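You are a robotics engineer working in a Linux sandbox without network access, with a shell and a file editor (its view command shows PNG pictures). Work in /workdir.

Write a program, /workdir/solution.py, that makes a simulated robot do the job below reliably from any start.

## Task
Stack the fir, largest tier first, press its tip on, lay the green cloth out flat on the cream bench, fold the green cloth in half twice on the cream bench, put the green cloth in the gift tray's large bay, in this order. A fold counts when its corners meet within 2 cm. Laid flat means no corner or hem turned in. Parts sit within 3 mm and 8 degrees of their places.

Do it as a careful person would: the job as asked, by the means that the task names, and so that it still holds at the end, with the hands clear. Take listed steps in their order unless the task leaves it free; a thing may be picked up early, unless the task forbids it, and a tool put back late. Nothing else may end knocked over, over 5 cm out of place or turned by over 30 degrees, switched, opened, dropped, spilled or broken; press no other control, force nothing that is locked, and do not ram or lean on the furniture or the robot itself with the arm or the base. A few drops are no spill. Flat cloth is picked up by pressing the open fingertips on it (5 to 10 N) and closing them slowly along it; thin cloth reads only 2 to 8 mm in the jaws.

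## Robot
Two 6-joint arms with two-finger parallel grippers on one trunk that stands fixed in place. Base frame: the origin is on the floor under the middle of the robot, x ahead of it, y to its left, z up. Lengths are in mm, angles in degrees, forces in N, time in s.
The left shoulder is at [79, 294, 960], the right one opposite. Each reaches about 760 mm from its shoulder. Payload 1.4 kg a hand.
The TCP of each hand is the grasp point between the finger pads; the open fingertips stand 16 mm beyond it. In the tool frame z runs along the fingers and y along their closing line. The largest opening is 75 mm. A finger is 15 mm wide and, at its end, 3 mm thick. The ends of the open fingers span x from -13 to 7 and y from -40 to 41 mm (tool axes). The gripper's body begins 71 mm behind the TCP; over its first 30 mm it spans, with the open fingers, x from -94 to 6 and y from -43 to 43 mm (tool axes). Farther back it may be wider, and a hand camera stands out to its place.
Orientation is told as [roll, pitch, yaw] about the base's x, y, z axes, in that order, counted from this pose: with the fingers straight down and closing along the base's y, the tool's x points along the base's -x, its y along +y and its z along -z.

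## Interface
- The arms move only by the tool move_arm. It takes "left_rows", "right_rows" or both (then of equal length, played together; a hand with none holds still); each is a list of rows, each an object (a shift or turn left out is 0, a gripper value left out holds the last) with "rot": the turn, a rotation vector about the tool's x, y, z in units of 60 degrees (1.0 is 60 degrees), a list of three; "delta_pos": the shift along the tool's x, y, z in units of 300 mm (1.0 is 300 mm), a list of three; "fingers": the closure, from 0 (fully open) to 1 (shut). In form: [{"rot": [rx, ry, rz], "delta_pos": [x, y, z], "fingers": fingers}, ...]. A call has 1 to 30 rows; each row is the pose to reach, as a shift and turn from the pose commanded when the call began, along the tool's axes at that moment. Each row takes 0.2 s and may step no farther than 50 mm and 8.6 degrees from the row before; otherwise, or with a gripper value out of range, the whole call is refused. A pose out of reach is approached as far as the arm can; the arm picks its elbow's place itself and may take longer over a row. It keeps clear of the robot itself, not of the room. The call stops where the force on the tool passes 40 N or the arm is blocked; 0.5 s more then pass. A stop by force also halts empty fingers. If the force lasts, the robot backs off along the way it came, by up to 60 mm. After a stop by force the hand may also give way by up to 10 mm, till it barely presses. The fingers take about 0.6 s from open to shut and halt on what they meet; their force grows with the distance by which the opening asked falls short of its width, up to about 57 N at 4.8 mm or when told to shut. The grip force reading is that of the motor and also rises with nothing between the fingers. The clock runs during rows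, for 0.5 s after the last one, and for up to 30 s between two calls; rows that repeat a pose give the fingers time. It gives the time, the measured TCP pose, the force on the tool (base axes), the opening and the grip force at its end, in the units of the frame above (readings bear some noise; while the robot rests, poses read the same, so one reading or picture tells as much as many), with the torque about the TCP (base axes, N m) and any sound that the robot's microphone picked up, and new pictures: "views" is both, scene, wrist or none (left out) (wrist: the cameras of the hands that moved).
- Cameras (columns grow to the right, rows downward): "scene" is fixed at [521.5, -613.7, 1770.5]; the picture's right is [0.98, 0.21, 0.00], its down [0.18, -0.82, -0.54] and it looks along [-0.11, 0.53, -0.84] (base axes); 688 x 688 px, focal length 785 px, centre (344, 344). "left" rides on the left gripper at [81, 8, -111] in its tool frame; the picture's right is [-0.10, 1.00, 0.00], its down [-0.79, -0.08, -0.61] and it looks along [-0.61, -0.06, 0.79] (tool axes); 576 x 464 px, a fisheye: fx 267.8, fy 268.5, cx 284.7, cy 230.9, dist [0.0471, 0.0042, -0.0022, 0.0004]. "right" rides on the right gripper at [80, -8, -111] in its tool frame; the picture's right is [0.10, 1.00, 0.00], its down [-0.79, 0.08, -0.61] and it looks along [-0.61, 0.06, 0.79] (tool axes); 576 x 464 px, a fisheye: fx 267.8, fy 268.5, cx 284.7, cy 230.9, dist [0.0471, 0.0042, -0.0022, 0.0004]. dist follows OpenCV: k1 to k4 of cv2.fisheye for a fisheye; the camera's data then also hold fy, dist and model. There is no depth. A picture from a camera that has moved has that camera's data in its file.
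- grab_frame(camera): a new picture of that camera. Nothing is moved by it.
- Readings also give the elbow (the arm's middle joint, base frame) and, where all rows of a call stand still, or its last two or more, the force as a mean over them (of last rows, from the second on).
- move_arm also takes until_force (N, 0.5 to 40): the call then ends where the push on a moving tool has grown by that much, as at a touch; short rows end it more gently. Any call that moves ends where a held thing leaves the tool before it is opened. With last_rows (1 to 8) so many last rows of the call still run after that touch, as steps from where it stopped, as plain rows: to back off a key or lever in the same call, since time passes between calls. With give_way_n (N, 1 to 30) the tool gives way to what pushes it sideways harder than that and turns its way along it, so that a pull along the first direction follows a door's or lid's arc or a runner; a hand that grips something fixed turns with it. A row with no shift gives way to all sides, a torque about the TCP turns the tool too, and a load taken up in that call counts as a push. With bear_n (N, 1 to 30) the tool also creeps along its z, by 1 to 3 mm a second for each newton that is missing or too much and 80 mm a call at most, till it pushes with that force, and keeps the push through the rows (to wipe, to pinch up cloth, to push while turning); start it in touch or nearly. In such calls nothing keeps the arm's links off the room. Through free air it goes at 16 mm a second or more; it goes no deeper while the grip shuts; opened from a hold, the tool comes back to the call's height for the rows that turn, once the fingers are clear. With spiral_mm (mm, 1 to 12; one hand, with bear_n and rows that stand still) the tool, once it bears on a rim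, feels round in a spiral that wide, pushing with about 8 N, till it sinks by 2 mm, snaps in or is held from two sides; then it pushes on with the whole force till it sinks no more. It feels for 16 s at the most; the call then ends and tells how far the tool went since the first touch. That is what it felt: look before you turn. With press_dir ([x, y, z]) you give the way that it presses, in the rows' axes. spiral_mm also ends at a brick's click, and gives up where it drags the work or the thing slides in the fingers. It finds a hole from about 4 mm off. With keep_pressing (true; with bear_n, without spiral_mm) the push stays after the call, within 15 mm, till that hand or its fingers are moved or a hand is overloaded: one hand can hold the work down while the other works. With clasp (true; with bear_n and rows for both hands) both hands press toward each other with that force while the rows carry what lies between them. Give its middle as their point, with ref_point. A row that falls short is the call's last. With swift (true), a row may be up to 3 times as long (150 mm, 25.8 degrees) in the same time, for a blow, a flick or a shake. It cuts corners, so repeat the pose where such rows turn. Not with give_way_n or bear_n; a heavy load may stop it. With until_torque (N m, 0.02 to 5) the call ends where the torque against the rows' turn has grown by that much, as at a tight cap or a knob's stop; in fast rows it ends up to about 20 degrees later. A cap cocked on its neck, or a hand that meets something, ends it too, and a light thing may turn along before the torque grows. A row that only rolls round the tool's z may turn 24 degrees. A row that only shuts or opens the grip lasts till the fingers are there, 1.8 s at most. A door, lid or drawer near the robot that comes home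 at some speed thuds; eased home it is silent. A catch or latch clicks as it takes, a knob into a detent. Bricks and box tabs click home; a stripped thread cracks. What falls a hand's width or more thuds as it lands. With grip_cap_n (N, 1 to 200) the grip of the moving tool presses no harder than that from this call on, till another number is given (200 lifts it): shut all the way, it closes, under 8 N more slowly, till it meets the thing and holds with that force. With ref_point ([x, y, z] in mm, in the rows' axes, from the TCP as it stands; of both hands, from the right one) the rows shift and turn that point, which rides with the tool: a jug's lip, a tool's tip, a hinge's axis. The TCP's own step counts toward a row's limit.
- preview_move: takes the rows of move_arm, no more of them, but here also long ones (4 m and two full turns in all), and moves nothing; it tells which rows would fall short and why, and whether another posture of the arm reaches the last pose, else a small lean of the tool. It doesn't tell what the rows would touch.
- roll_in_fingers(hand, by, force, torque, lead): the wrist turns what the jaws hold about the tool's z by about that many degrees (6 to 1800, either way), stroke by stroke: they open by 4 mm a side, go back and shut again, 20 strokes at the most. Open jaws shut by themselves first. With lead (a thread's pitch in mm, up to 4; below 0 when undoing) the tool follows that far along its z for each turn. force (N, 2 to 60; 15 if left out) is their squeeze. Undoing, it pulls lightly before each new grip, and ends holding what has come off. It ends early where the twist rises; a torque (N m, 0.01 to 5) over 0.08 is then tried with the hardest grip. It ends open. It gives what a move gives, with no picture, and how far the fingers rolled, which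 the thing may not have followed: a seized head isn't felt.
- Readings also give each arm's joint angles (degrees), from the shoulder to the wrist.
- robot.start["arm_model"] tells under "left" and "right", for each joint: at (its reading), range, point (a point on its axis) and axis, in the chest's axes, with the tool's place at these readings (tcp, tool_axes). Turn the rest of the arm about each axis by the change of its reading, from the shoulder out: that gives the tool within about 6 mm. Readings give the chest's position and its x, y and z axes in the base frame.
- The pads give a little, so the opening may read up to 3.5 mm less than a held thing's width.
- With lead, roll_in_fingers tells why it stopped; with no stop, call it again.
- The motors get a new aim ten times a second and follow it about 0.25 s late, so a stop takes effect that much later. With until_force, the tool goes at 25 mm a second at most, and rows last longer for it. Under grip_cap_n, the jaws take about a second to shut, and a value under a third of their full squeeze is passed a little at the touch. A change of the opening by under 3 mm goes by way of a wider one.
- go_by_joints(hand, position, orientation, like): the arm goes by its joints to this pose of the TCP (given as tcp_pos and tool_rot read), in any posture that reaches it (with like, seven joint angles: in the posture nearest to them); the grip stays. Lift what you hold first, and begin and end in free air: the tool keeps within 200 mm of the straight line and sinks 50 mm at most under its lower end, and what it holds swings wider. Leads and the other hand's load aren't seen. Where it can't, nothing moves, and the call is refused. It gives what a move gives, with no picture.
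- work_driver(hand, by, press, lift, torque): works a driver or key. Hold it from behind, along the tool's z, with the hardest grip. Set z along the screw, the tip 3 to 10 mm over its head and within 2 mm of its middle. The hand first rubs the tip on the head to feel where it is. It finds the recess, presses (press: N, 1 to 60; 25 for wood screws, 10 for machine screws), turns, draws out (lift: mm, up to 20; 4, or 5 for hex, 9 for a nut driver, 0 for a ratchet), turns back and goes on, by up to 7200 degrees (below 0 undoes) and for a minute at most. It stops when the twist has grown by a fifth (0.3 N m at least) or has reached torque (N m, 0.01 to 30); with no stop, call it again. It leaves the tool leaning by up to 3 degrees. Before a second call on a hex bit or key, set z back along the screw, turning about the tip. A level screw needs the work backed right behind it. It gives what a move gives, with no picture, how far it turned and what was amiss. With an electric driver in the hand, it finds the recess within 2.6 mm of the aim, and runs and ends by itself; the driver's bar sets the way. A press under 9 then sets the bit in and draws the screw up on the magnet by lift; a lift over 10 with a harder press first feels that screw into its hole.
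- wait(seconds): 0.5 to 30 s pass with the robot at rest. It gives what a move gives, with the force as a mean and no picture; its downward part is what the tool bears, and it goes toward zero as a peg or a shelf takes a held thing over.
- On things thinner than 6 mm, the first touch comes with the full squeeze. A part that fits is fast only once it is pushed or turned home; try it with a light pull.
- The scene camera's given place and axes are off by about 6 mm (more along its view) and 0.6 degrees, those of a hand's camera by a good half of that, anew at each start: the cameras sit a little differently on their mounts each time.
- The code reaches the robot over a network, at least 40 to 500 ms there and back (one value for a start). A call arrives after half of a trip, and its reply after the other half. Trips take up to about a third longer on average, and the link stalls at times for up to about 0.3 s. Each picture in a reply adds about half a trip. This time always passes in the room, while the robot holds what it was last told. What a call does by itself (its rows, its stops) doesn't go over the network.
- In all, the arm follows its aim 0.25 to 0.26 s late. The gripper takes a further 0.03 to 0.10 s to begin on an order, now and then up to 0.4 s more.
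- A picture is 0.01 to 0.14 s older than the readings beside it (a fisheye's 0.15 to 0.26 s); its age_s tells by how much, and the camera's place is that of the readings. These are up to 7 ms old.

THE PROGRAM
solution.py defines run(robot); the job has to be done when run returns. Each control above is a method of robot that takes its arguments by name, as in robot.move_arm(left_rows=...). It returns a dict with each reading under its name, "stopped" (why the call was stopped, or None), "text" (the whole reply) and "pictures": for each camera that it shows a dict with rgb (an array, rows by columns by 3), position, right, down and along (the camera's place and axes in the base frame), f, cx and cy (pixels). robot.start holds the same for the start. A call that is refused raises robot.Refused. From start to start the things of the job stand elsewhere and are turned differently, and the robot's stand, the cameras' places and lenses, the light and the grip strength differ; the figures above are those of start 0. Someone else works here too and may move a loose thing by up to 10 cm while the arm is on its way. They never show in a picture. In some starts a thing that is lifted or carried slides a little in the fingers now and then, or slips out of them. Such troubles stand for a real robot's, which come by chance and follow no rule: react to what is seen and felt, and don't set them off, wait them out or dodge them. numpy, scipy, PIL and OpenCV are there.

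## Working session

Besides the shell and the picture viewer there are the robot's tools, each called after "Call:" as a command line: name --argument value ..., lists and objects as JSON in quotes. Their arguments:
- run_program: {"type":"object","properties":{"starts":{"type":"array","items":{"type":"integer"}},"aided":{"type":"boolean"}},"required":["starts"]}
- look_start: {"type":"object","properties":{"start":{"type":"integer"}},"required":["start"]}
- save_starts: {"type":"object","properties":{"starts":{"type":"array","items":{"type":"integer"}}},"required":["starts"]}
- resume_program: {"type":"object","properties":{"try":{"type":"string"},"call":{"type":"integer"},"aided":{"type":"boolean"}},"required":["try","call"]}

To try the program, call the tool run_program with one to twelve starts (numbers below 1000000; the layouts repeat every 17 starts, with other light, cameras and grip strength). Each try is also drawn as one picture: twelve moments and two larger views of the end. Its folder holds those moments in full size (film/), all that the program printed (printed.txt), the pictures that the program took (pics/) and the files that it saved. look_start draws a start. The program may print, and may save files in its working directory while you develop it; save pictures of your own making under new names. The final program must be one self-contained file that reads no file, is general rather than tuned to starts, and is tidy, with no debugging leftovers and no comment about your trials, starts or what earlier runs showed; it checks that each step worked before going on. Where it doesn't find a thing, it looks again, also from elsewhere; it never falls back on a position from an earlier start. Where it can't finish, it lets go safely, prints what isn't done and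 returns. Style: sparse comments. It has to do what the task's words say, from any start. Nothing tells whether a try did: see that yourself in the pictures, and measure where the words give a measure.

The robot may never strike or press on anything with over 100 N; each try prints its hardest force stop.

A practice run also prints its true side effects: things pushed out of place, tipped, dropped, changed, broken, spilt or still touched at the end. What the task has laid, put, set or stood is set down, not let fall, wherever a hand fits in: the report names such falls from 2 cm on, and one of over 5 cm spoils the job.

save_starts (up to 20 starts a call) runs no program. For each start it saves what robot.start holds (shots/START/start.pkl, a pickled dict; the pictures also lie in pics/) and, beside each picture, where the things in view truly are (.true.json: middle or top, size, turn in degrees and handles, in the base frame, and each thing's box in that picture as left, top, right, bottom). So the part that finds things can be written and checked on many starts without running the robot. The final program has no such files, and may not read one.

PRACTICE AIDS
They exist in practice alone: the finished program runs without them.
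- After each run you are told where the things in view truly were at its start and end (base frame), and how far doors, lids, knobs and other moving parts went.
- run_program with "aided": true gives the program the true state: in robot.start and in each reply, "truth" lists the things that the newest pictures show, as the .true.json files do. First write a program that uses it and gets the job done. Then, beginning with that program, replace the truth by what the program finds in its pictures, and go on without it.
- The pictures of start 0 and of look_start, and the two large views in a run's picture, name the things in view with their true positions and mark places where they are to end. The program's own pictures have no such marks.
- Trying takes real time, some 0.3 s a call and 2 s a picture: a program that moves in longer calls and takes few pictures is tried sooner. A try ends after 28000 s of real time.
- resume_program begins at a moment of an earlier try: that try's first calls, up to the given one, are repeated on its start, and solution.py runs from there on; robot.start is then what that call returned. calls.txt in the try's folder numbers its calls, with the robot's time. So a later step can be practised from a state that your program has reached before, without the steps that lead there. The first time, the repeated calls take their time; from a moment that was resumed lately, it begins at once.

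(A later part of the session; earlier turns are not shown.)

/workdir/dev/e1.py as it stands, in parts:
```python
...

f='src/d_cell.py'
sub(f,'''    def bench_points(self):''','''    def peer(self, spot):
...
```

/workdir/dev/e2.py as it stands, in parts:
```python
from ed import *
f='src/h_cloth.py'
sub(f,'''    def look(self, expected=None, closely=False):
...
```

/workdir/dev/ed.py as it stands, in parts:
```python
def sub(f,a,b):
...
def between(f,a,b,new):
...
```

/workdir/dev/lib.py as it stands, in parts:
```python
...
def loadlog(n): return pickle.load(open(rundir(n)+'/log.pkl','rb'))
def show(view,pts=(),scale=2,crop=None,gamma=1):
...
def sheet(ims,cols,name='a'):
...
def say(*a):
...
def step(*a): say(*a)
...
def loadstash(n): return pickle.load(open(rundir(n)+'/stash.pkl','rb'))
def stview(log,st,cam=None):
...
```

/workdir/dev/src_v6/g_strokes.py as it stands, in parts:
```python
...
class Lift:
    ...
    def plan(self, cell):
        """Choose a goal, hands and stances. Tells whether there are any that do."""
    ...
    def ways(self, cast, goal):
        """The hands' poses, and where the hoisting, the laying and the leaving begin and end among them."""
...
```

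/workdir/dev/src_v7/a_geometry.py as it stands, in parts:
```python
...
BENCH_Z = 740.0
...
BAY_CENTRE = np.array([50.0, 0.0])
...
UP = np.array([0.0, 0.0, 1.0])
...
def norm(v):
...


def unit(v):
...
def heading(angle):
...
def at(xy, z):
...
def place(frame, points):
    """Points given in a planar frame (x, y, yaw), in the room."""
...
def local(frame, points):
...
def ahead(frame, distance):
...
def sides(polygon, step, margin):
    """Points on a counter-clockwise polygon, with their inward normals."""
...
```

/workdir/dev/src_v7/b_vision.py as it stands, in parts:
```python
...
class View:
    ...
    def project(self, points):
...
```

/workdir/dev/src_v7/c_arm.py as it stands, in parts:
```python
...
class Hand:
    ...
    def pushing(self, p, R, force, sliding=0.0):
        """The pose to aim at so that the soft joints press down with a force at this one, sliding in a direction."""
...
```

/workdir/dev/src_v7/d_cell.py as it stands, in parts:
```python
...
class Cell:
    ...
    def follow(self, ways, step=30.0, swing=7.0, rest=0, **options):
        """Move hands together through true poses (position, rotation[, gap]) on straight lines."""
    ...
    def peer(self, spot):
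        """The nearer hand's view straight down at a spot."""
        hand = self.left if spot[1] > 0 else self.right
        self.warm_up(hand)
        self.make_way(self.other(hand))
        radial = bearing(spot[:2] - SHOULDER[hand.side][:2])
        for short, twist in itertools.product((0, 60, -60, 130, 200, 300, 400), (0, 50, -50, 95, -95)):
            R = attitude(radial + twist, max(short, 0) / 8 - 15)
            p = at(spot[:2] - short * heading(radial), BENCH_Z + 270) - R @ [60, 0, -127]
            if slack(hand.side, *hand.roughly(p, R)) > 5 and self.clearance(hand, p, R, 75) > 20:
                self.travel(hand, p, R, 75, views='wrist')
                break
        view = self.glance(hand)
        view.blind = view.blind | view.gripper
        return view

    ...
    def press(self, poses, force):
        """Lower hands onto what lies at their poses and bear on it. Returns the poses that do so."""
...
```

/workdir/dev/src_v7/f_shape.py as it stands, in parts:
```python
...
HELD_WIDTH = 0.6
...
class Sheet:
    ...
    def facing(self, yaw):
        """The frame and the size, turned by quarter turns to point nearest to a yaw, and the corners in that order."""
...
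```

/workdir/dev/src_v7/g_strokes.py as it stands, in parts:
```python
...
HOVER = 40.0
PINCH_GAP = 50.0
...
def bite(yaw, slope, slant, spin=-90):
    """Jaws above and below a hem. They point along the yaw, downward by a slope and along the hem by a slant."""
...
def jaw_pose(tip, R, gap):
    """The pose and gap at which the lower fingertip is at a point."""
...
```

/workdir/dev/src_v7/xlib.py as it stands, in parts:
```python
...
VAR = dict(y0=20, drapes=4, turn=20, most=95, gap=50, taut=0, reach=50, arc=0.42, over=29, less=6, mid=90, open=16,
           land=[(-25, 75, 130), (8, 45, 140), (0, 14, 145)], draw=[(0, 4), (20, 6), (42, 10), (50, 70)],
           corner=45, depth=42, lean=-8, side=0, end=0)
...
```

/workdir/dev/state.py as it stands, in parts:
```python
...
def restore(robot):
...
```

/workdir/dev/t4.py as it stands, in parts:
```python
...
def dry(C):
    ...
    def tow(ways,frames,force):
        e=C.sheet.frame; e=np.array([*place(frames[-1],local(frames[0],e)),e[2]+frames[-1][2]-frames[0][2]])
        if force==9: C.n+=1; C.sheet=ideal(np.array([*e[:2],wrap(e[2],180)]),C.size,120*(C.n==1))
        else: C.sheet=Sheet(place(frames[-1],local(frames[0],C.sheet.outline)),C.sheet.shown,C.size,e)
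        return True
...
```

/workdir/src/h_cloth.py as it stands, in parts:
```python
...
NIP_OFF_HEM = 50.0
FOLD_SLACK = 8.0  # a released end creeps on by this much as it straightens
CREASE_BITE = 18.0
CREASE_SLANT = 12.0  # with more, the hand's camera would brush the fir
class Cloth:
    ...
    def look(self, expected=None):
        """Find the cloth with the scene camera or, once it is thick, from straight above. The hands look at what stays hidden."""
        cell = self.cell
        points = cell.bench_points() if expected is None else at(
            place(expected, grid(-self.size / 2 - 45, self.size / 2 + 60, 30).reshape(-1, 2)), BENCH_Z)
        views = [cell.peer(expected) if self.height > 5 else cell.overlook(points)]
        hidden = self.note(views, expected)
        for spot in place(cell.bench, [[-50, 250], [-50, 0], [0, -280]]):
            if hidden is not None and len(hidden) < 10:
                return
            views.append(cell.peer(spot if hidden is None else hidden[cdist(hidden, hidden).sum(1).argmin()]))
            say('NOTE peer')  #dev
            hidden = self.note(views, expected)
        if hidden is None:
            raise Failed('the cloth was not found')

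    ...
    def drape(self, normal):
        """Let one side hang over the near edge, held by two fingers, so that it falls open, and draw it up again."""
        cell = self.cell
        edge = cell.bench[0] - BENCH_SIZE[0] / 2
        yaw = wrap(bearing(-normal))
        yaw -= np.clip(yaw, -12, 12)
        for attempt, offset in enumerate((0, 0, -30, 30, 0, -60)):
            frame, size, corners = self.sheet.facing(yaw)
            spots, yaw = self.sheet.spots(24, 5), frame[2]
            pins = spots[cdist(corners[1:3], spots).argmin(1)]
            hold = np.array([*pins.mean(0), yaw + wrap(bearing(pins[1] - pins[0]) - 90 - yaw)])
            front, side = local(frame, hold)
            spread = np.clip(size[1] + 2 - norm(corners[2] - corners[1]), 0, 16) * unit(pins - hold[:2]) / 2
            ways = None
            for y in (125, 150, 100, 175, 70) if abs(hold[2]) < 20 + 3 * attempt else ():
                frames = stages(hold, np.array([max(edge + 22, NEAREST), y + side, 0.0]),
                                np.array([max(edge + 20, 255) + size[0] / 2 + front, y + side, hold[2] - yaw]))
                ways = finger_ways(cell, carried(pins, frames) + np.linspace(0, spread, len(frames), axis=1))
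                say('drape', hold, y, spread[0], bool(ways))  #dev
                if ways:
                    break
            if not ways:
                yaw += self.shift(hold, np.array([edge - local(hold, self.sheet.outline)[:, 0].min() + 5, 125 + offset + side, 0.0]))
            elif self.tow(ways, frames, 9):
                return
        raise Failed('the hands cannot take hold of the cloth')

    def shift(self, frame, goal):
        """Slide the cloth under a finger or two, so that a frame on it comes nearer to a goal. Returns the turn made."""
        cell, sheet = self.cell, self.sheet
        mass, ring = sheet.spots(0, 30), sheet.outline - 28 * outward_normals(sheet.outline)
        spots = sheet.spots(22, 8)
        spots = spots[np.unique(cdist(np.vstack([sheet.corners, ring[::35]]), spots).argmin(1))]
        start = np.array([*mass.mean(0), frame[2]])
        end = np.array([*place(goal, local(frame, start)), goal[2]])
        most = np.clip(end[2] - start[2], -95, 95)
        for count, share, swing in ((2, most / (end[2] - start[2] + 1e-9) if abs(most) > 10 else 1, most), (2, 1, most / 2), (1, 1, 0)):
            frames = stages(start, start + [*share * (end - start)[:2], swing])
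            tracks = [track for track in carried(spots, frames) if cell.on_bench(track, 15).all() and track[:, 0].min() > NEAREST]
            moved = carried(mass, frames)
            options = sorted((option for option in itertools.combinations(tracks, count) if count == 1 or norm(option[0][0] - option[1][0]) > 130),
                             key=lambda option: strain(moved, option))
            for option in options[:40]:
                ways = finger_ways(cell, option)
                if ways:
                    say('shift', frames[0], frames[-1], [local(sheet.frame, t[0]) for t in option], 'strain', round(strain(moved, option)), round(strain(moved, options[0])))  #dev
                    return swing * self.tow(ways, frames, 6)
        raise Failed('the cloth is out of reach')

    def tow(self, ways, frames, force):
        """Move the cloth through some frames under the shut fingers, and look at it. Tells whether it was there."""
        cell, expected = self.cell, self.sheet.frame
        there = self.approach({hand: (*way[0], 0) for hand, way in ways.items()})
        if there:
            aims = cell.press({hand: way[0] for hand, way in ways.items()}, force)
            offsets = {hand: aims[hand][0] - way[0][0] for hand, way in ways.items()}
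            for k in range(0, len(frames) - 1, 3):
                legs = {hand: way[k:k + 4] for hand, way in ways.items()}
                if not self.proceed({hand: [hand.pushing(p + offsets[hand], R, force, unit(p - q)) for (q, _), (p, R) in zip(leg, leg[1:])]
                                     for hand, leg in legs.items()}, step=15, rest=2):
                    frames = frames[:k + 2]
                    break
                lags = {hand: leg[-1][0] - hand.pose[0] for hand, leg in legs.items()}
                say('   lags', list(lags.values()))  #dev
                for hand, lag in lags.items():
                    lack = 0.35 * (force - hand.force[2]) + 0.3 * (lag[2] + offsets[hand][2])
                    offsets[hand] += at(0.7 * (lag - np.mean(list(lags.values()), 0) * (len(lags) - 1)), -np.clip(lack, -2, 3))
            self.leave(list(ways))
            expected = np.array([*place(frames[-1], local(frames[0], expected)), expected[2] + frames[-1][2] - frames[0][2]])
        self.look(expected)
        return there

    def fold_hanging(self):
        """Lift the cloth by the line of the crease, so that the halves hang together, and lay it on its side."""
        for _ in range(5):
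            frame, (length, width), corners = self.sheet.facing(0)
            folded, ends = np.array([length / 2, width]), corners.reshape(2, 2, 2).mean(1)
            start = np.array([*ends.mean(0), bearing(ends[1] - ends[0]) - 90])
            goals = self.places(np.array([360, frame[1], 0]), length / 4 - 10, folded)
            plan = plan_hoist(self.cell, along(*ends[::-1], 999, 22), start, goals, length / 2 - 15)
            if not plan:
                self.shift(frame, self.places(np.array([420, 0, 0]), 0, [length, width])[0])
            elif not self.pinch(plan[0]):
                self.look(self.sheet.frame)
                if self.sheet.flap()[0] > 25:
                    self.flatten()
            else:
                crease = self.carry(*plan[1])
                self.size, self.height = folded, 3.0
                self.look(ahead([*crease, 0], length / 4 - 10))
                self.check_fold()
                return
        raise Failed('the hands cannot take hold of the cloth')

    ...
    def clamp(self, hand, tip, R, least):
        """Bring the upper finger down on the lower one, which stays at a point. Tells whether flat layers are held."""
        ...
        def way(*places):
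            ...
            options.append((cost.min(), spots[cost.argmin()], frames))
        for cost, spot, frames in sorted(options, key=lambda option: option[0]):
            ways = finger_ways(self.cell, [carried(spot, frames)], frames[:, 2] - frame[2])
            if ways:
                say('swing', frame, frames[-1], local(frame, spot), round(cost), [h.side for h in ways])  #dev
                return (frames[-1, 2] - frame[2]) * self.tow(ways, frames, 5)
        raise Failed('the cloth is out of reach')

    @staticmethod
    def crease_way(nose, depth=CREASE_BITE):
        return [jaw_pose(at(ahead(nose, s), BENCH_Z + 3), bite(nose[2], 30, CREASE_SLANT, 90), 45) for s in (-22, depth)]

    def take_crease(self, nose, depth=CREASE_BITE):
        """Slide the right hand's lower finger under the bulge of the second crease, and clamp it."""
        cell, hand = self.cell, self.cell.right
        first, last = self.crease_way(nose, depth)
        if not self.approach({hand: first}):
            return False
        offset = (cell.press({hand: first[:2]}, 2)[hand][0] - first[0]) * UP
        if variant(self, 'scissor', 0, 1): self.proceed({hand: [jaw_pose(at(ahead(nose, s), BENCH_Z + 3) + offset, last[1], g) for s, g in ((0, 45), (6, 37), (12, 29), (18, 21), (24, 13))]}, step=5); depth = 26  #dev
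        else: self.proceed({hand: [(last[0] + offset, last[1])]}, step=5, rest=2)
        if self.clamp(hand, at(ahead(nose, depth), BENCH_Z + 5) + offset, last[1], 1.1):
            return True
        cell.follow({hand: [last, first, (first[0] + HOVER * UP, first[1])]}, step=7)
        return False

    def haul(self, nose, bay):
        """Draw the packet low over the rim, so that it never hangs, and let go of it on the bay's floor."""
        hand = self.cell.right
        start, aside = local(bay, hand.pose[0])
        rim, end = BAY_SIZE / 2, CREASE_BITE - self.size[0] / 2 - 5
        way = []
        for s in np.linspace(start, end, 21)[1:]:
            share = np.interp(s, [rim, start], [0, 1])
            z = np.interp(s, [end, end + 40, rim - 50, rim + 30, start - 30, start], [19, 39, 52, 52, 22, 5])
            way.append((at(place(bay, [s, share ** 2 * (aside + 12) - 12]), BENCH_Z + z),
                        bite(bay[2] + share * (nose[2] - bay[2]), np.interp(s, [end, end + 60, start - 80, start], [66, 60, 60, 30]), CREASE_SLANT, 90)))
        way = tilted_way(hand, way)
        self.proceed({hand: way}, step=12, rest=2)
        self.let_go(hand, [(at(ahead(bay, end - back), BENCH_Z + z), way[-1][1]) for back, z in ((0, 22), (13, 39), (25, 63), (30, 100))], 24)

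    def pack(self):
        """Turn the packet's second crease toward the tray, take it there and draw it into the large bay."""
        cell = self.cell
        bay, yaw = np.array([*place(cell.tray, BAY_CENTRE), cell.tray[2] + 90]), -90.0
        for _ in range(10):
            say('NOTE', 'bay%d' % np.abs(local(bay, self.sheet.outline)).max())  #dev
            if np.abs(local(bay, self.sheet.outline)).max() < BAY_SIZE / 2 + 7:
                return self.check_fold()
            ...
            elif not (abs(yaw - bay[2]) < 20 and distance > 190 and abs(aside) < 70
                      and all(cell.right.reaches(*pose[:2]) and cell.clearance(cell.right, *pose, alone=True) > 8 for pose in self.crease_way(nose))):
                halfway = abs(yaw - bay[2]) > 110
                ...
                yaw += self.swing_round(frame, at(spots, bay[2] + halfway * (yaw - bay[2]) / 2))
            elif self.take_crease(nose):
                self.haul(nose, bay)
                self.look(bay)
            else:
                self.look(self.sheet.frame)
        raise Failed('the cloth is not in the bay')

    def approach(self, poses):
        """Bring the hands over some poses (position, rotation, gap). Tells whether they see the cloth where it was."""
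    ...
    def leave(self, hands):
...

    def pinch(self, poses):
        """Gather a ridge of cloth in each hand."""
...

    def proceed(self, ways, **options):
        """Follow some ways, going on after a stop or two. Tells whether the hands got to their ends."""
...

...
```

```bash
cd /workdir/dev; grep -n -B9 -A12 -m1 'stopped in row' ../runs/032_start28/say.txt | cut -c1-330; echo; grep 'stopped in row' ../runs/032_start28/say.txt | cut -c1-300 | tail -6;  grep -A16 -m1 '^swing' ../runs/032_start36/say.txt | cut -c1-140
```

```text
532-  . 261 r t 603.3 n 9 [414.7 6.8 741.3] e [-5.7 11.8 13.9] F [-3.9 -0.5 8. ] w 0.0 
533-  . 261 l t 603.3 n 9 [391.6 246.6 737.6] e [-27.2 3.1 -2.1] F [-6.3 -0.8 6.2] w 0.0 
534-   lags [array([-5.7, 2. , 4.3]), array([21.8, -1.2, 3.4])]
535-  . 262 r t 606.0 n 9 [489.9 6.2 740.6] e [-5.6 11.3 14.6] F [-4.4 -1. 9.1] w 0.0 
536-  . 262 l t 606.0 n 9 [472. 248.1 737.5] e [-41.7 4.9 -0.6] F [-9.1 -0.7 8.5] w 0.0 
537-   lags [array([4.3, 1.6, 4.9]), array([27.2, -1.8, 3.5])]
538-  . 263 r t 608.7 n 9 [568.3 5.1 740.7] e [0.4 11.9 18.2] F [-2.9 -0.3 8.3] w 0.0 
539-  . 263 l t 608.7 n 9 [541.5 247.4 739.2] e [-63.8 4.1 1.3] F [-11.6 -2.7 16.7] w 0.0 
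540-   lags [array([10.7, 1.7, 4.4]), array([43.5, -0.1, 1.8])]
541:  . 264 r t 610.8 n 5 [579.2 10.4 743.9] e [0. 0. 0.] F [1.5 0.3 2.4] w 0.0 stopped in row 4 (left hand): the force on the tool passed its limit at 84 N (the readings are from after the stop); the commanded pose is now the measured one {'left hand out of reach, approached as far as the arm can': "row 3 (row 3: the arm can't 
542-  . 264 l t 610.8 n 5 [574.7 247. 721.7] e [0. 0. 0.] F [-24.3 -2.9 29. ] w 0.0 stopped in row 4 (left hand): the force on the tool passed its limit at 84 N (the readings are from after the stop); the commanded pose is now the measured one {'left hand out of reach, approached as far as the arm can': "row 3 (row 3: the arm ca
543-  . 265 r t 612.1 n 7 [581.2 7.3 742.7] e [0. 0. 0.] F [1. 0.9 6. ] w 0.0 {'left hand out of reach, approached as far as the arm can': "row 2 (row 2: the arm can't take that pose from this posture; short by 9.0 mm and 1.0 degrees)", 'stops so far': '1, the hardest at 84 N'}
544-  . 265 l t 612.1 n 7 [598.8 247. 731.6] e [0. 0. 0.] F [-1.6 0.2 -0.5] w 0.0 {'left hand out of reach, approached as far as the arm can': "row 2 (row 2: the arm can't take that pose from this posture; short by 9.0 mm and 1.0 degrees)", 'stops so far': '1, the hardest at 84 N'}
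545-  . 266 r t 613.8 n 6 [584.5 9.6 745.6] e [0. 0. 0.] F [-1.6 -1.1 1.3] w 0.0 stopped in row 3 (left hand): the arm was blocked; the commanded pose is now the measured one {'left hand out of reach, approached as far as the arm can': "row 2 (row 2: the arm can't take that pose from this posture; short by 14.0 mm and 2.0 degree
546-  . 266 l t 613.8 n 6 [613. 245.6 736. ] e [0. 0. 0.] F [0.4 -0.8 2. ] w 0.0 stopped in row 3 (left hand): the arm was blocked; the commanded pose is now the measured one {'left hand out of reach, approached as far as the arm can': "row 2 (row 2: the arm can't take that pose from this posture; short by 14.0 mm and 2.0 degree
547-  . 267 r t 615.5 n 4 [583.2 7.5 783.4] e [-1.2 -2. -6.6] F [-1.2 0. -0.4] w 0.0 {'stops so far': '2, the hardest at 84 N'}
548-  . 267 l t 615.5 n 4 [602.2 247.3 777.5] e [-9.6 1. -14. ] F [-5.3 1.1 -1.9] w 0.0 {'stops so far': '2, the hardest at 84 N'}
549-   RESTATE
550-  . 268 l t 616.6 n 0 [607. 247.5 783.3] e [-4.9 1.3 -7.7] F [-5.3 0.7 -2.6] w 0.0 {'stops so far': '2, the hardest at 84 N'}
551-  . 269 l t 620.4 n 12 [588.2 297.7 964.7] e [0. 0. 0.] F [-1.5 -0.2 -2.4] w 0.0 stopped in row 12 (left hand): the arm was blocked; the commanded pose is now the measured one {'stops so far': '3, the hardest at 84 N'}
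552-   RESTATE
553-  . 270 l t 621.8 n 0 [588.4 298.1 963.9] e [2.4 0.4 3.6] F [2.7 0.1 2.9] w 0.0 {'stops so far': '3, the hardest at 84 N'}

  . 266 r t 613.8 n 6 [584.5 9.6 745.6] e [0. 0. 0.] F [-1.6 -1.1 1.3] w 0.0 stopped in row 3 (left hand): the arm was blocked; the commanded pose is now the measured one {'left hand out of reach, approached as far as the arm can': "row 2 (row 2: the arm can't take that pose from this posture; short
  . 266 l t 613.8 n 6 [613. 245.6 736. ] e [0. 0. 0.] F [0.4 -0.8 2. ] w 0.0 stopped in row 3 (left hand): the arm was blocked; the commanded pose is now the measured one {'left hand out of reach, approached as far as the arm can': "row 2 (row 2: the arm can't take that pose from this posture; short
  . 269 l t 620.4 n 12 [588.2 297.7 964.7] e [0. 0. 0.] F [-1.5 -0.2 -2.4] w 0.0 stopped in row 12 (left hand): the arm was blocked; the commanded pose is now the measured one {'stops so far': '3, the hardest at 84 N'}
  . 271 l t 625.8 n 13 [587.3 297.5 963.6] e [0. 0. 0.] F [-2.8 -0.3 -0.5] w 0.0 stopped in row 13 (left hand): the arm was blocked; the commanded pose is now the measured one {'stops so far': '4, the hardest at 84 N'}
  . 276 l t 637.6 n 12 [513.1 86.3 747. ] e [0. 0. 0.] F [-0.2 -0.1 0.3] w 0.0 stopped in row 12 (left hand): the arm was blocked; the commanded pose is now the measured one {'stops so far': '5, the hardest at 84 N'}
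  . 278 l t 643.4 n 14 [426.1 117.7 789.2] e [0. 0. 0.] F [-0.8 1. 2.7] w 0.0 stopped in row 14 (left hand): the arm was blocked; the commanded pose is now the measured one {'stops so far': '6, the hardest at 84 N'}
swing [421.8 145.4 -92.5] [583.2 153. -1.2] [60. 45.1] -10 ['left']
  . 227 l t 504.9 n 14 [462.9 82.8 782.8] e [-1.3 -0.7 1.8] F [-1.5 0.5 0.6] w 0.0 
   glance left 77 / 81 twist [-1.4 4.3 0.2 0.4 0.4 -2.8] x [1.8 0.3 -1.8 0.1 0. -0. ] sd [4.4 3.7 3.7] [1.7 1.7 0.6]
   shows 26 1.0
  . 228 l t 506.9 n 5 [462.8 83.1 749.8] e [-1.4 -0.4 1.8] F [-1.5 0.7 1. ] w 0.0 
  . 229 l t 508.7 n 5 [463.6 84.1 741.4] e [-2.1 -1.2 3.8] F [-0.3 -0.3 5.2] w 0.0 
  . 230 l t 511.1 n 8 [526.9 85.1 742.3] e [-9.9 -2.9 4.1] F [0.4 -1.3 6.2] w 0.0 
   lags [array([4.6, -1.1, -0.5])]
  . 231 l t 513.6 n 8 [592.3 111.4 743. ] e [-1.4 -6.3 5.8] F [-4.7 0.6 4.9] w 0.0 
   lags [array([-3.1, -0.2, -1.1])]
  . 232 l t 516.0 n 8 [629.8 151. 743.4] e [1.9 -6.7 7.9] F [-4.4 -0.3 4.2] w 0.0 
   lags [array([-3. , -1.8, -0.4])]
  . 233 l t 518.0 n 6 [645.1 187.3 743.5] e [5.3 -9.8 9.6] F [-1.5 -1.1 4.3] w 0.0 
   lags [array([-1. , 1.8, -0.2])]
  . 234 l t 519.6 n 4 [644.2 185.8 788.6] e [-0.9 -1.5 -1.4] F [-0.2 1.1 -0.1] w 0.0 
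  . 235 l t 522.0 n 7 [532.2 211.8 876. ] e [-1.2 0.4 -0.3] F [3.5 -0. 0.3] w 75.1 
   glance left 41 / 41 twist [-3.2 1.3 -0.1 0.1 0.2 -2.8] x [-0.7 -0.3 -0.5 -0. 0.1 -0.1] sd [3.2 2.9 2.8] [1.4 1.7 0.5]
```

```bash
cd /workdir/dev; grep -h lags ../runs/03[02]_*/say.txt | python3 -c "
import sys,numpy as np
from numpy import array
v=[np.linalg.norm(x[:2]) for l in sys.stdin for x in eval(l.split('lags')[1])]
print(len(v),np.percentile(v,[50,90,95,98,99]).round(),np.sort(v)[-30:].round())"; grep -A12 '^nose' ../runs/032_start38/say.txt | grep -B8 -A3 -m1 'sci=' | cut -c1-140; grep -B8 -A3 -m1 'sci=' ../runs/032_start36/say.txt | cut -c1-140; grep -A26 '^plan' ../runs/032_start23/say.txt | grep -v ' r t\|right' | cut -c1-150; python3 film.py 260 5 32:38 32:36 32:23 -t f.look,p.in1,p.in2,g.close0
```

```text
1244 [ 3.  6.  8. 12. 23.] [11. 11. 11. 12. 12. 12. 12. 13. 14. 15. 15. 16. 16. 20. 20. 21. 22. 25.
 26. 27. 28. 30. 33. 34. 40. 42. 43. 44. 53. 64.]
   lags [array([-1.9, 1.6, -1.7])]
--
nose [390. -83.4 87.3] 259.3366031955214 32.64168387918853
  . 254 r t 574.4 n 27 [389.8 -95.6 801.8] e [0.2 -1.4 -0.6] F [-1.1 -0.1 0.7] w 44.8 
   glance right 37 / 40 twist [-10.9 -2.5 3.2 -0. -2.3 0.1] x [0.5 -0.1 -0.1 -0. 0.2 -0.2] sd [4.8 3.1 4.3] [3. 1.2 1.7]
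   shows 37 1.0
  . 255 r t 576.3 n 5 [389.1 -95.4 768.4] e [-0.5 -1.3 -1.1] F [-0.7 -0.5 0.5] w 44.8 
  . 256 r t 578.0 n 5 [389. -95.3 760.8] e [-0.9 -0.2 2.1] F [-1.7 -2.8 5.2] w 44.5 
NOTE sci=1
  . 257 r t 580.5 n 9 [391. -56.4 749. ] e [-0.2 -0.2 0.4] F [-0.9 -2.5 2.3] w 12.5 
  . 258 r t 582.5 n 5 [390.7 -58. 744.6] e [-0.5 -0.6 -0.4] F [-0.2 -0.4 1.5] w 0.0 
PINCH [0.0]
hidden 0
NOTE bay498
nose [500.7 -23.7 87.1] 313.4516052313747 32.713616172177886
  . 248 r t 561.3 n 25 [502.7 -35.2 803. ] e [2.6 -0.7 0.4] F [-0.1 -0.3 0.4] w 45.1 
   glance right 34 / 34 twist [8. 0. -14.6 -2.7 0.7 2.1] x [-0.1 0.8 0.3 0.1 -0.1 0.1] sd [4.5 3.4 5. ] [3. 1.5 0.9]
   shows 40 1.0
  . 249 r t 563.5 n 5 [501.1 -34.5 770.2] e [1. -0.1 0.6] F [-1.6 -0.3 1.1] w 45.1 
  . 250 r t 565.3 n 5 [500.5 -34.4 761.7] e [1. 1.5 3.5] F [0.1 -0.7 2.5] w 44.8 
NOTE sci=1
  . 251 r t 567.9 n 9 [502.7 2.9 749.4] e [0.6 -0.7 0.6] F [-2.3 -1. 1.8] w 12.7 
  . 252 r t 569.9 n 5 [503.9 4.3 750.4] e [1.6 1.9 5.6] F [-0.3 -0.7 2.8] w 2.7 
PINCH [2.7]
plan [394.7 122.2 -0.2] [360. 122.2 0. ] [array([0. , 0. , 89.8]), array([0. , 0. , 89.8])]
  . 194 l t 397.0 n 10 [394.7 286.7 780.2] e [-0.5 0.4 -0.8] F [1. 0.5 -0.5] w 49.9 
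   glance left 33 / 33 twist [-7.5 -3.4 0.7 -0.1 -0.5 -0.5] x [-0. 0.6 -0.5 0.1 0. 0. ] sd [3.2 2.2 1.9] [1.6 0.8 0.8]
   shows 35 1.0
   shows 48 1.0
  . 196 l t 404.5 n 5 [396.1 285.7 748.7] e [0.9 -0.6 0.7] F [-0.4 -0. 0.8] w 49.9 
  . 197 l t 406.1 n 5 [393. 288.7 740.2] e [0.6 -1.4 2.4] F [-1.9 0.6 8. ] w 49.8 
  . 198 l t 407.3 n 3 [393. 288.7 740.2] e [0.6 -1.4 2.6] F [-1.7 0.2 7.8] w 49.8 
  . 199 l t 425.5 n 9 [395.9 287.5 739.8] e [3.5 -2.6 2.2] F [-0.7 0.2 6.6] w 0.0 
PINCH [0.0, 1.9]
  . 200 l t 427.3 n 4 [395.2 285.9 769.7] e [-0. -0.4 -1.3] F [0.3 0.6 -0.2] w 49.9 
  . 201 l t 428.7 n 4 [395.7 286.2 749. ] e [0.4 -0.1 1. ] F [-0.2 -0. 0.6] w 49.9 
  . 202 l t 430.4 n 5 [393. 288.2 740.1] e [1. -2.6 3.2] F [-2.1 0.7 9.9] w 49.8 
  . 203 l t 438.6 n 9 [396.1 286.5 739.9] e [4.1 -4.3 3. ] F [0.6 0.8 9.3] w 1.8 
PINCH [1.8, 1.9]
  . 204 l t 442.5 n 16 [527.6 285.4 915.6] e [-1.4 -0.9 0.5] F [0.1 -0.4 0.4] w 1.6 
  . 205 l t 446.9 n 19 [361.3 285.2 749.7] e [1.3 -1.1 0.7] F [0.4 -1.2 0.5] w 1.6 
  . 206 l t 448.2 n 3 [360.3 285. 754.4] e [0.3 -1.3 -0.2] F [0.8 -0.6 -1.8] w 15.8 
```

View /workdir/dev/a.jpg

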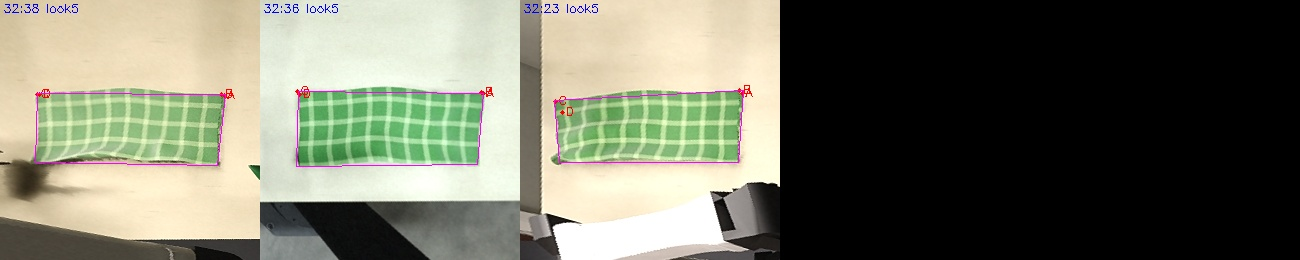

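```bash
cd /workdir/dev; cat > an13.py <<'EOF'
from lib import *
ims=[]
for n in sys.argv[1:]:
    log=loadlog(n); S=loadstash(n); k=[i for i,s in enumerate(S) if s['step']=='p' and s['tag']=='in'][0]
    c=[s for s in S[:k] if s['tag']=='close'][-3]; v=stview(log,c); q=v.project(at(c['centre'],749.)); ims.append(cv2.resize(show(v,[at(sides(c['polys'][0],8,0)[0],749.)],1,(max(q[0]-140,0),max(q[1]-140,0),q[0]+140,q[1]+140),.8),(260,260)))
    for s in S[k-1:k+1]: ims.append(cv2.resize(show(stview(log,s),scale=1,crop=(130,70,440,380),gamma=.7),(260,260)))
    cv2.putText(ims[-3],n,(3,12),0,.4,(255,0,0),1)
sheet(ims,6)
EOF
python3 an13.py 32:38 32:36 32:34 32:33; for s in 23 26 29 31 33 34 35 36 37 38; do echo $s $(sed -n '/^STEP p/,/sci=/p' ../runs/032_start$s/say.txt | grep ^TRUE | tail -1) $(grep ^TRUE ../runs/032_start$s/say.txt | tail -1); done
```

```text
23 TRUE [[340, 47, 741], [333, 38, 742], [329, 53, 741], [345, 38, 744]] 0.28 768.0 TRUE [[378, -293, 746], [372, -304, 746], [364, -295, 747], [377, -310, 749]] 0.28 773.0
26 TRUE [[383, 160, 741], [380, 156, 741], [382, 162, 742], [383, 153, 743]] 0.28 768.0 TRUE [[412, -189, 746], [410, -192, 746], [410, -191, 747], [413, -197, 748]] 0.28 772.0
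29 TRUE [[391, 150, 741], [388, 146, 741], [383, 148, 743], [383, 137, 744]] 0.28 783.0 TRUE [[426, -208, 746], [424, -211, 746], [418, -211, 747], [417, -222, 749]] 0.27 776.0
31 TRUE [[394, 155, 741], [393, 153, 741], [395, 152, 743], [393, 144, 743]] 0.27 760.0 TRUE [[425, -208, 746], [425, -209, 747], [427, -211, 748], [426, -219, 748]] 0.28 766.0
33 TRUE [[328, 88, 741], [325, 85, 741], [319, 91, 742], [335, 87, 746]] 0.27 768.0 TRUE [[363, -244, 746], [361, -246, 746], [356, -246, 747], [372, -249, 750]] 0.26 774.0
34 TRUE [[389, 206, 741], [384, 200, 741], [387, 205, 743], [382, 196, 744]] 0.26 762.0 TRUE [[427, -155, 746], [423, -158, 746], [429, -159, 748], [425, -166, 749]] 0.27 765.0
35 TRUE [[348, 221, 741], [343, 219, 741], [345, 220, 742], [350, 211, 745]] 0.27 778.0 TRUE [[393, -237, 746], [388, -239, 746], [390, -240, 747], [397, -247, 750]] 0.26 775.0
36 TRUE [[444, 166, 741], [441, 163, 741], [439, 163, 742], [440, 155, 743]] 0.27 769.0 TRUE [[476, -249, 746], [475, -250, 746], [473, -251, 747], [473, -258, 748]] 0.28 768.0
37 TRUE [[477, 107, 741], [474, 102, 741], [473, 106, 742], [468, 91, 744]] 0.27 779.0 TRUE [[477, -297, 746], [476, -300, 746], [474, -299, 747], [469, -311, 749]] 0.28 769.0
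38 TRUE [[329, 100, 741], [326, 94, 742], [331, 104, 744], [325, 95, 744]] 0.27 766.0 TRUE [[322, 67, 741], [319, 61, 742], [321, 69, 743], [316, 60, 743]] 0.26 767.0
```

View /workdir/dev/a.jpg

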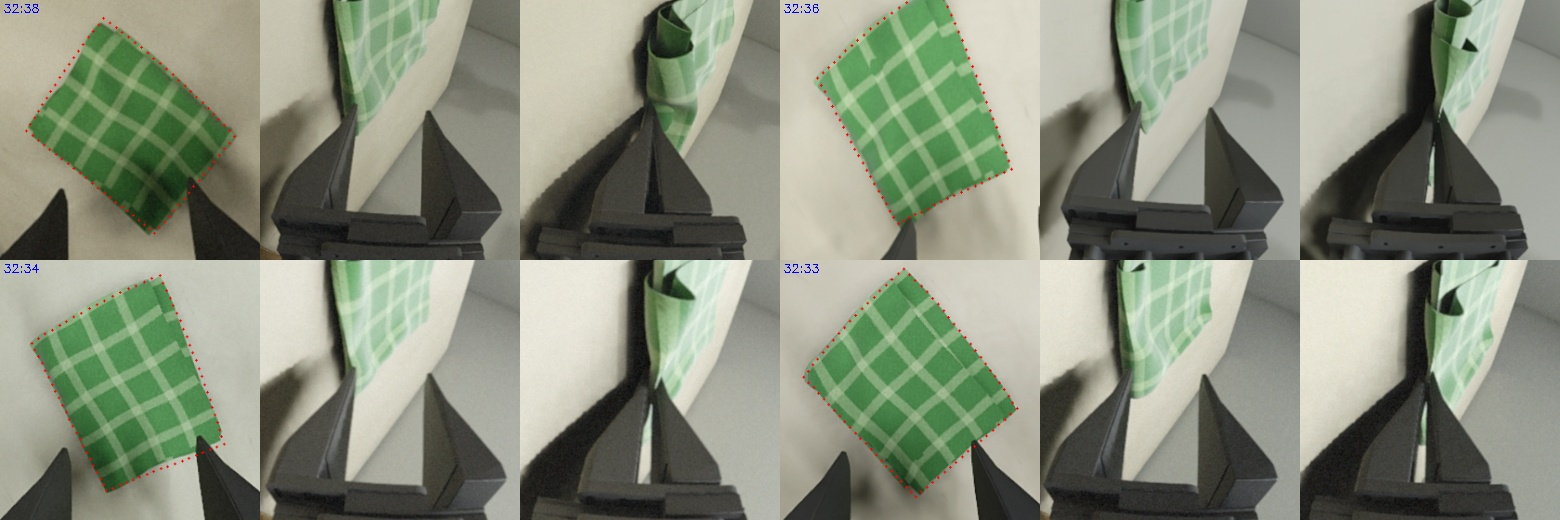

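```bash
cd /workdir/dev; grep lags ../runs/03[02]_*/say.txt | python3 -c "
import sys,numpy as np
from numpy import array
print([(l[8:19],round(np.linalg.norm(x[:2]))) for l in sys.stdin for x in eval(l.split('lags')[1]) if np.linalg.norm(x[:2])>12])"
cat > e3.py <<'EOF'
from ed import *
f='src/h_cloth.py'
between(f,"    def tow(self","    def fold_hanging",'''    def tow(self, ways, frames, force):
        """Move the cloth through some frames under the shut fingers, and look at it. Tells whether it was there."""
        expected = self.sheet.frame
        there = self.approach({hand: (*way[0], 0) for hand, way in ways.items()})
        if there:
            reached = frames[self.slide(ways, force)]
            self.leave(ways)
            expected = np.array([*place(reached, local(frames[0], expected)), expected[2] + reached[2] - frames[0][2]])
        self.look(expected)
        return there

    def slide(self, ways, force):
        """Bear on the cloth along some ways. Returns the index of the pose that was reached."""
        aims = self.cell.press({hand: way[0] for hand, way in ways.items()}, force)
        offsets = {hand: aims[hand][0] - way[0][0] for hand, way in ways.items()}
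        for k in range(0, min(map(len, ways.values())) - 1, 3):
            legs = {hand: way[k:k + 4] for hand, way in ways.items()}
            if not self.proceed({hand: [hand.pushing(p + offsets[hand], R, force, unit(p - q)) for (q, _), (p, R) in zip(leg, leg[1:])]
                                 for hand, leg in legs.items()}, step=15, rest=2):
                return k + 1
            lags = {hand: leg[-1][0] - hand.pose[0] for hand, leg in legs.items()}
            say('   lags', list(lags.values()))  #dev
            for hand, lag in lags.items():
                # Too much push does no harm, too little loses the cloth. A finger that has lost it drags on the bench.
                lack = 0.35 * (force - hand.force[2]) + 0.3 * (lag[2] + offsets[hand][2])
                level = offsets[hand] + 0.7 * (lag - np.mean(list(lags.values()), 0) * (len(lags) - 1))
                offsets[hand] = at(np.clip(level, -12, 12), offsets[hand][2] - np.clip(lack, -0.3 if hand.force[2] < force + 10 else -1.5, 2.5))
                if norm(lag) > 24:
                    offsets[hand] = HOVER * UP
        return -1

''')
sub(f,"self.tow(ways, frames, 9)","self.tow(ways, frames, 10)")
sub(f,"self.tow(ways, frames, 6)","self.tow(ways, frames, 7)")
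sub(f,"FOLD_SLACK = 8.0","FOLD_SLACK = 6.0")
between(f,"    def pinch(self","    def proceed",'''    def pinch(self, poses, force):
        """Gather a ridge of cloth in each hand."""
        if not self.approach({hand: (*pose, PINCH_GAP) for hand, pose in poses.items()}):
            return False
        self.proceed({hand: [(*hand.pushing(*pose, force), gap) for gap in np.linspace(PINCH_GAP, 0, 9)[1:]]
                      for hand, pose in self.cell.press(poses, force).items()}, rest=1)
        say('PINCH', [hand.width for hand in poses])  #dev
        if all(hand.width > HELD_WIDTH for hand in poses):
            return True
        self.proceed({hand: [(p + 5 * UP, R), (p + 5 * UP, R, 25)] for hand, (p, R) in poses.items()}, rest=1)
        self.leave(poses)
        return False

''')
sub(f,'''        for _ in range(5):
            frame, (length, width), corners = self.sheet.facing(0)''','''        for force in (9, 10, 11, 12, 13):
            frame, (length, width), corners = self.sheet.facing(0)''')
sub(f,"self.pinch(plan[0])","self.pinch(plan[0], force)")
between(f,"    @staticmethod\n    def crease_way","    def haul",'''    @staticmethod
    def crease_way(nose, slope):
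        return [jaw_pose(at(ahead(nose, s), BENCH_Z + 3), bite(nose[2], slope, CREASE_SLANT, 90), 45) for s in (-22, CREASE_BITE)]

    def take_crease(self, nose, slope):
        """Slide the right hand's lower finger under the bulge of the second crease, and clamp it."""
        cell, hand = self.cell, self.cell.right
        first, last = self.crease_way(nose, slope)
        if not self.approach({hand: first}):
            return False
        offset = (cell.press({hand: first[:2]}, 2)[hand][0] - first[0]) * UP
        self.proceed({hand: [(last[0] + offset, last[1])]}, step=5, rest=2)
        if self.clamp(hand, at(ahead(nose, CREASE_BITE), BENCH_Z + 5) + offset, last[1], 1.1):
            return True
        cell.follow({hand: [last, first, (first[0] + HOVER * UP, first[1])]}, step=7)
        return False

''')
sub(f,"def haul(self, nose, bay):","def haul(self, nose, slope, bay):")
sub(f,"[66, 60, 60, 30]","[66, 60, 60, slope]")
sub(f,"self.crease_way(nose))","self.crease_way(nose, slope))")
sub(f,'''            elif self.take_crease(nose):
                self.haul(nose, bay)
                self.look(bay)
            else:
''','''            elif self.take_crease(nose, slope):
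                self.haul(nose, slope, bay)
                self.look(bay)
            else:
                # Steeper jaws reach farther over the bulge.
                slope = min(slope + 12, 66)
''')
sub(f,"bay, yaw = np.array([*place(cell.tray, BAY_CENTRE), cell.tray[2] + 90]), -90.0","bay, yaw, slope = np.array([*place(cell.tray, BAY_CENTRE), cell.tray[2] + 90]), -90.0, 32.0\n        yaw, slope = VAR.get('pack', (yaw, slope))  #dev")
sub(f,"len(hidden) < 10:","len(hidden) < 5 + 5 * self.height:")
sub('src/d_cell.py',"p = at(spot[:2] - short * heading(radial), BENCH_Z + 270) - R @ [60, 0, -127]","p = at(spot[:2] - short * heading(radial), BENCH_Z + 320) - R @ [100, 0, -127]")
sub('dev/t4.py','force==9','force==10')
EOF
python3 e3.py; rm blob.py; python3 state.py src_v7 32:38:253 | cut -c1-200; cat > x13.py <<'EOF'
def experiment(robot):
    cell, cloth, L = restore(robot); step('p')
    VAR.update(pack=(90., 44))
    for h in cell.hands: h.aim, h.adrift, h.gap = h.reading, True, h.width
    cloth.pack()
EOF
cd ..; dev/build.sh dev/xlib.py dev/blob.py dev/x13.py; sed -n 252,256p runs/032_start38/calls.txt | cut -c1-100
```

```text
[('030_start21', 13), ('030_start21', 14), ('030_start23', 25), ('030_start23', 64), ('030_start23', 12), ('030_start23', 53), ('030_start23', 43), ('030_start23', 28), ('030_start23', 20), ('030_start23', 30), ('030_start23', 20), ('030_start23', 15), ('032_start28', 12), ('032_start28', 33), ('032_start28', 16), ('032_start28', 21), ('032_start28', 40), ('032_start28', 34), ('032_start28', 16), ('032_start28', 42), ('032_start28', 22), ('032_start28', 27), ('032_start28', 44), ('032_start32', 26), ('032_start32', 12), ('032_start34', 15)]
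32:38:253 ['<module>', 'run', 'pack', 'take_crease', 'approach', 'travel', 'drive', 'call'] {'run': [], 'pack': ['bay', 'yaw', '_', 'frame', 'corners', 'nose', 'distance', 'aside', 'spots'], 'take_cre
2060 solution.py
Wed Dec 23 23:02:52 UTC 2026
252 564.8 s move_arm
253 567.1 s move_arm
254 574.4 s move_arm
255 576.3 s move_arm
256 578.0 s move_arm
```

Call:
resume_program --try "032_start38" --call 253 --aided true

```text
start 38: the program ran to its end; ended at 606 s after 15 calls; force stops 1, the hardest at 40 N; side effects: none; picture: runs/033_start38/film.png
truly, at the start (base frame, mm): largest fir tier middle [334.0, -164.0, 748.0], turned -70.0 degrees; large fir tier middle [597.0, -58.0, 748.0], turned 154.0 degrees; middle fir tier middle [245.0, -145.0, 748.0], turned 63.0 degrees; small fir tier middle [486.0, -80.0, 748.0], turned 93.0 degrees; smallest fir tier middle [414.0, -61.0, 748.0], turned -105.0 degrees; fir tip middle [256.0, -76.0, 755.0], turned 159.0 degrees; green cloth middle [432.0, 202.0, 742.0], its own corners [[277.0, 347.0, 741.0], [506.0, 171.0, 742.0], [609.0, 76.0, 741.0], [483.0, 227.0, 741.0]], 65% lying open; cream bench top [457.0, -45.0, 740.0], turned -90.0 degrees; gift tray's large bay top [432.0, -340.0, 745.0], turned -90.0 degrees; fir tree foot middle [267.0, -290.0, 809.0], turned -90.0 degrees; gift tray middle [382.0, -340.0, 755.0], turned -90.0 degrees
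truly, at the end (base frame, mm): largest fir tier middle [266.0, -290.0, 787.0], turned -105.0 degrees; large fir tier middle [267.0, -290.0, 804.0], turned 75.0 degrees; middle fir tier middle [266.0, -290.0, 821.0], turned 34.0 degrees; small fir tier middle [266.0, -290.0, 838.0], turned 15.0 degrees; smallest fir tier middle [266.0, -290.0, 855.0], turned -157.0 degrees; fir tip middle [267.0, -291.0, 879.0], turned 119.0 degrees; green cloth middle [445.0, -338.0, 748.0], its own corners [[374.0, -246.0, 746.0], [372.0, -251.0, 746.0], [376.0, -249.0, 748.0], [371.0, -259.0, 748.0]], 27% lying open; cream bench top [457.0, -45.0, 740.0], turned -90.0 degrees; gift tray's large bay top [432.0, -340.0, 745.0], turned -90.0 degrees; gift tray middle [382.0, -340.0, 755.0], turned -90.0 degrees; fir tree foot middle [266.0, -291.0, 809.0], turned -90.0 degrees
```

```bash
cd /workdir/dev; cut -c1-170 ../runs/033_start38/say.txt | grep -v glance
```

```text
RESTORED 32:38:253
STEP p
NOTE bay447
nose [390. -83.4 87.3] 259.3366031955214 32.64168387918853
   RESTATE
  . 1 r t 568.5 n 0 [312.2 10.2 870.1] e [-0.1 0. -0.3] F [0.6 0.6 -0.1] w 74.8 
  . 2 r t 574.4 n 25 [389.3 -89.5 799.9] e [-0.4 0.3 0.7] F [-0.6 0. 0.6] w 44.8 
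   shows 38 1.0
  . 3 r t 576.4 n 5 [389.8 -90.1 766.6] e [0. -0.3 0.3] F [-0. 0. 0.9] w 44.8 
  . 4 r t 577.9 n 4 [388.2 -89.9 757.6] e [-0.9 2. 1.7] F [-2.3 -1.5 4.2] w 44.5 
  . 5 r t 579.3 n 11 [388.9 -84.8 758. ] e [0. 0. 0.] F [-0.3 0.8 1.5] w 44.8 stopped in row 4 (right hand): the force on the tool passed its limit at 40 N (the readings 
  . 6 r t 581.8 n 9 [391.2 -50.5 758.8] e [-0.3 -0.7 -0.4] F [0.3 -0.2 0.6] w 44.8 {'stops so far': '1, the hardest at 40 N'}
  . 7 r t 584.9 n 12 [391.3 -63.7 747.6] e [0.6 1.7 2.5] F [0.5 0.7 2. ] w 4.0 {'stops so far': '1, the hardest at 40 N'}
PINCH [4.0]
  . 9 r t 592.1 n 42 [435.7 -332.4 784.8] e [-0.4 0.4 -0.5] F [-2.4 0.9 0.6] w 2.5 {'stops so far': '1, the hardest at 40 N'}
  . 10 r t 595.2 n 42 [437. -414.7 764.1] e [0.6 7.8 5.2] F [-1.9 2.8 3.4] w 2.5 {'stops so far': '1, the hardest at 40 N'}
  . 11 r t 598.3 n 12 [424.5 -450.3 837.5] e [-0.3 2.3 -2.5] F [-0.3 -0.6 0. ] w 24.0 {'stops so far': '1, the hardest at 40 N'}
   RESTATE
  . 12 r t 599.3 n 0 [425.5 -452.1 839.7] e [0.7 0.6 -0.3] F [-1.2 0.9 0.4] w 24.0 {'stops so far': '1, the hardest at 40 N'}
  . 13 r t 603.3 n 16 [426.4 -278. 910.7] e [0.4 0.8 -0.8] F [0.7 0.4 -0. ] w 74.5 {'stops so far': '1, the hardest at 40 N'}
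SHEET [438.9 -345.5 90.4] [6] [179. 147. 185. 148.] area 0.975
TRUE [[366, -249, 746], [364, -254, 746], [368, -252, 748], [363, -262, 748]] 0.27 766.0
hidden 61
  . 14 r t 605.7 n 6 [439.2 -190.9 912. ] e [0.4 -1. 0.5] F [-2.5 -0.9 -0.2] w 74.5 {'stops so far': '1, the hardest at 40 N'}
NOTE peer
SHEET [438.9 -342.9 90.4] [6] [187. 147. 188. 148.] area 0.981
TRUE [[366, -249, 746], [364, -254, 746], [368, -252, 748], [363, -262, 748]] 0.27 766.0
hidden 0
NOTE bay96
NOTE chk+1+0,5
cpu 1.6743980129999998
```

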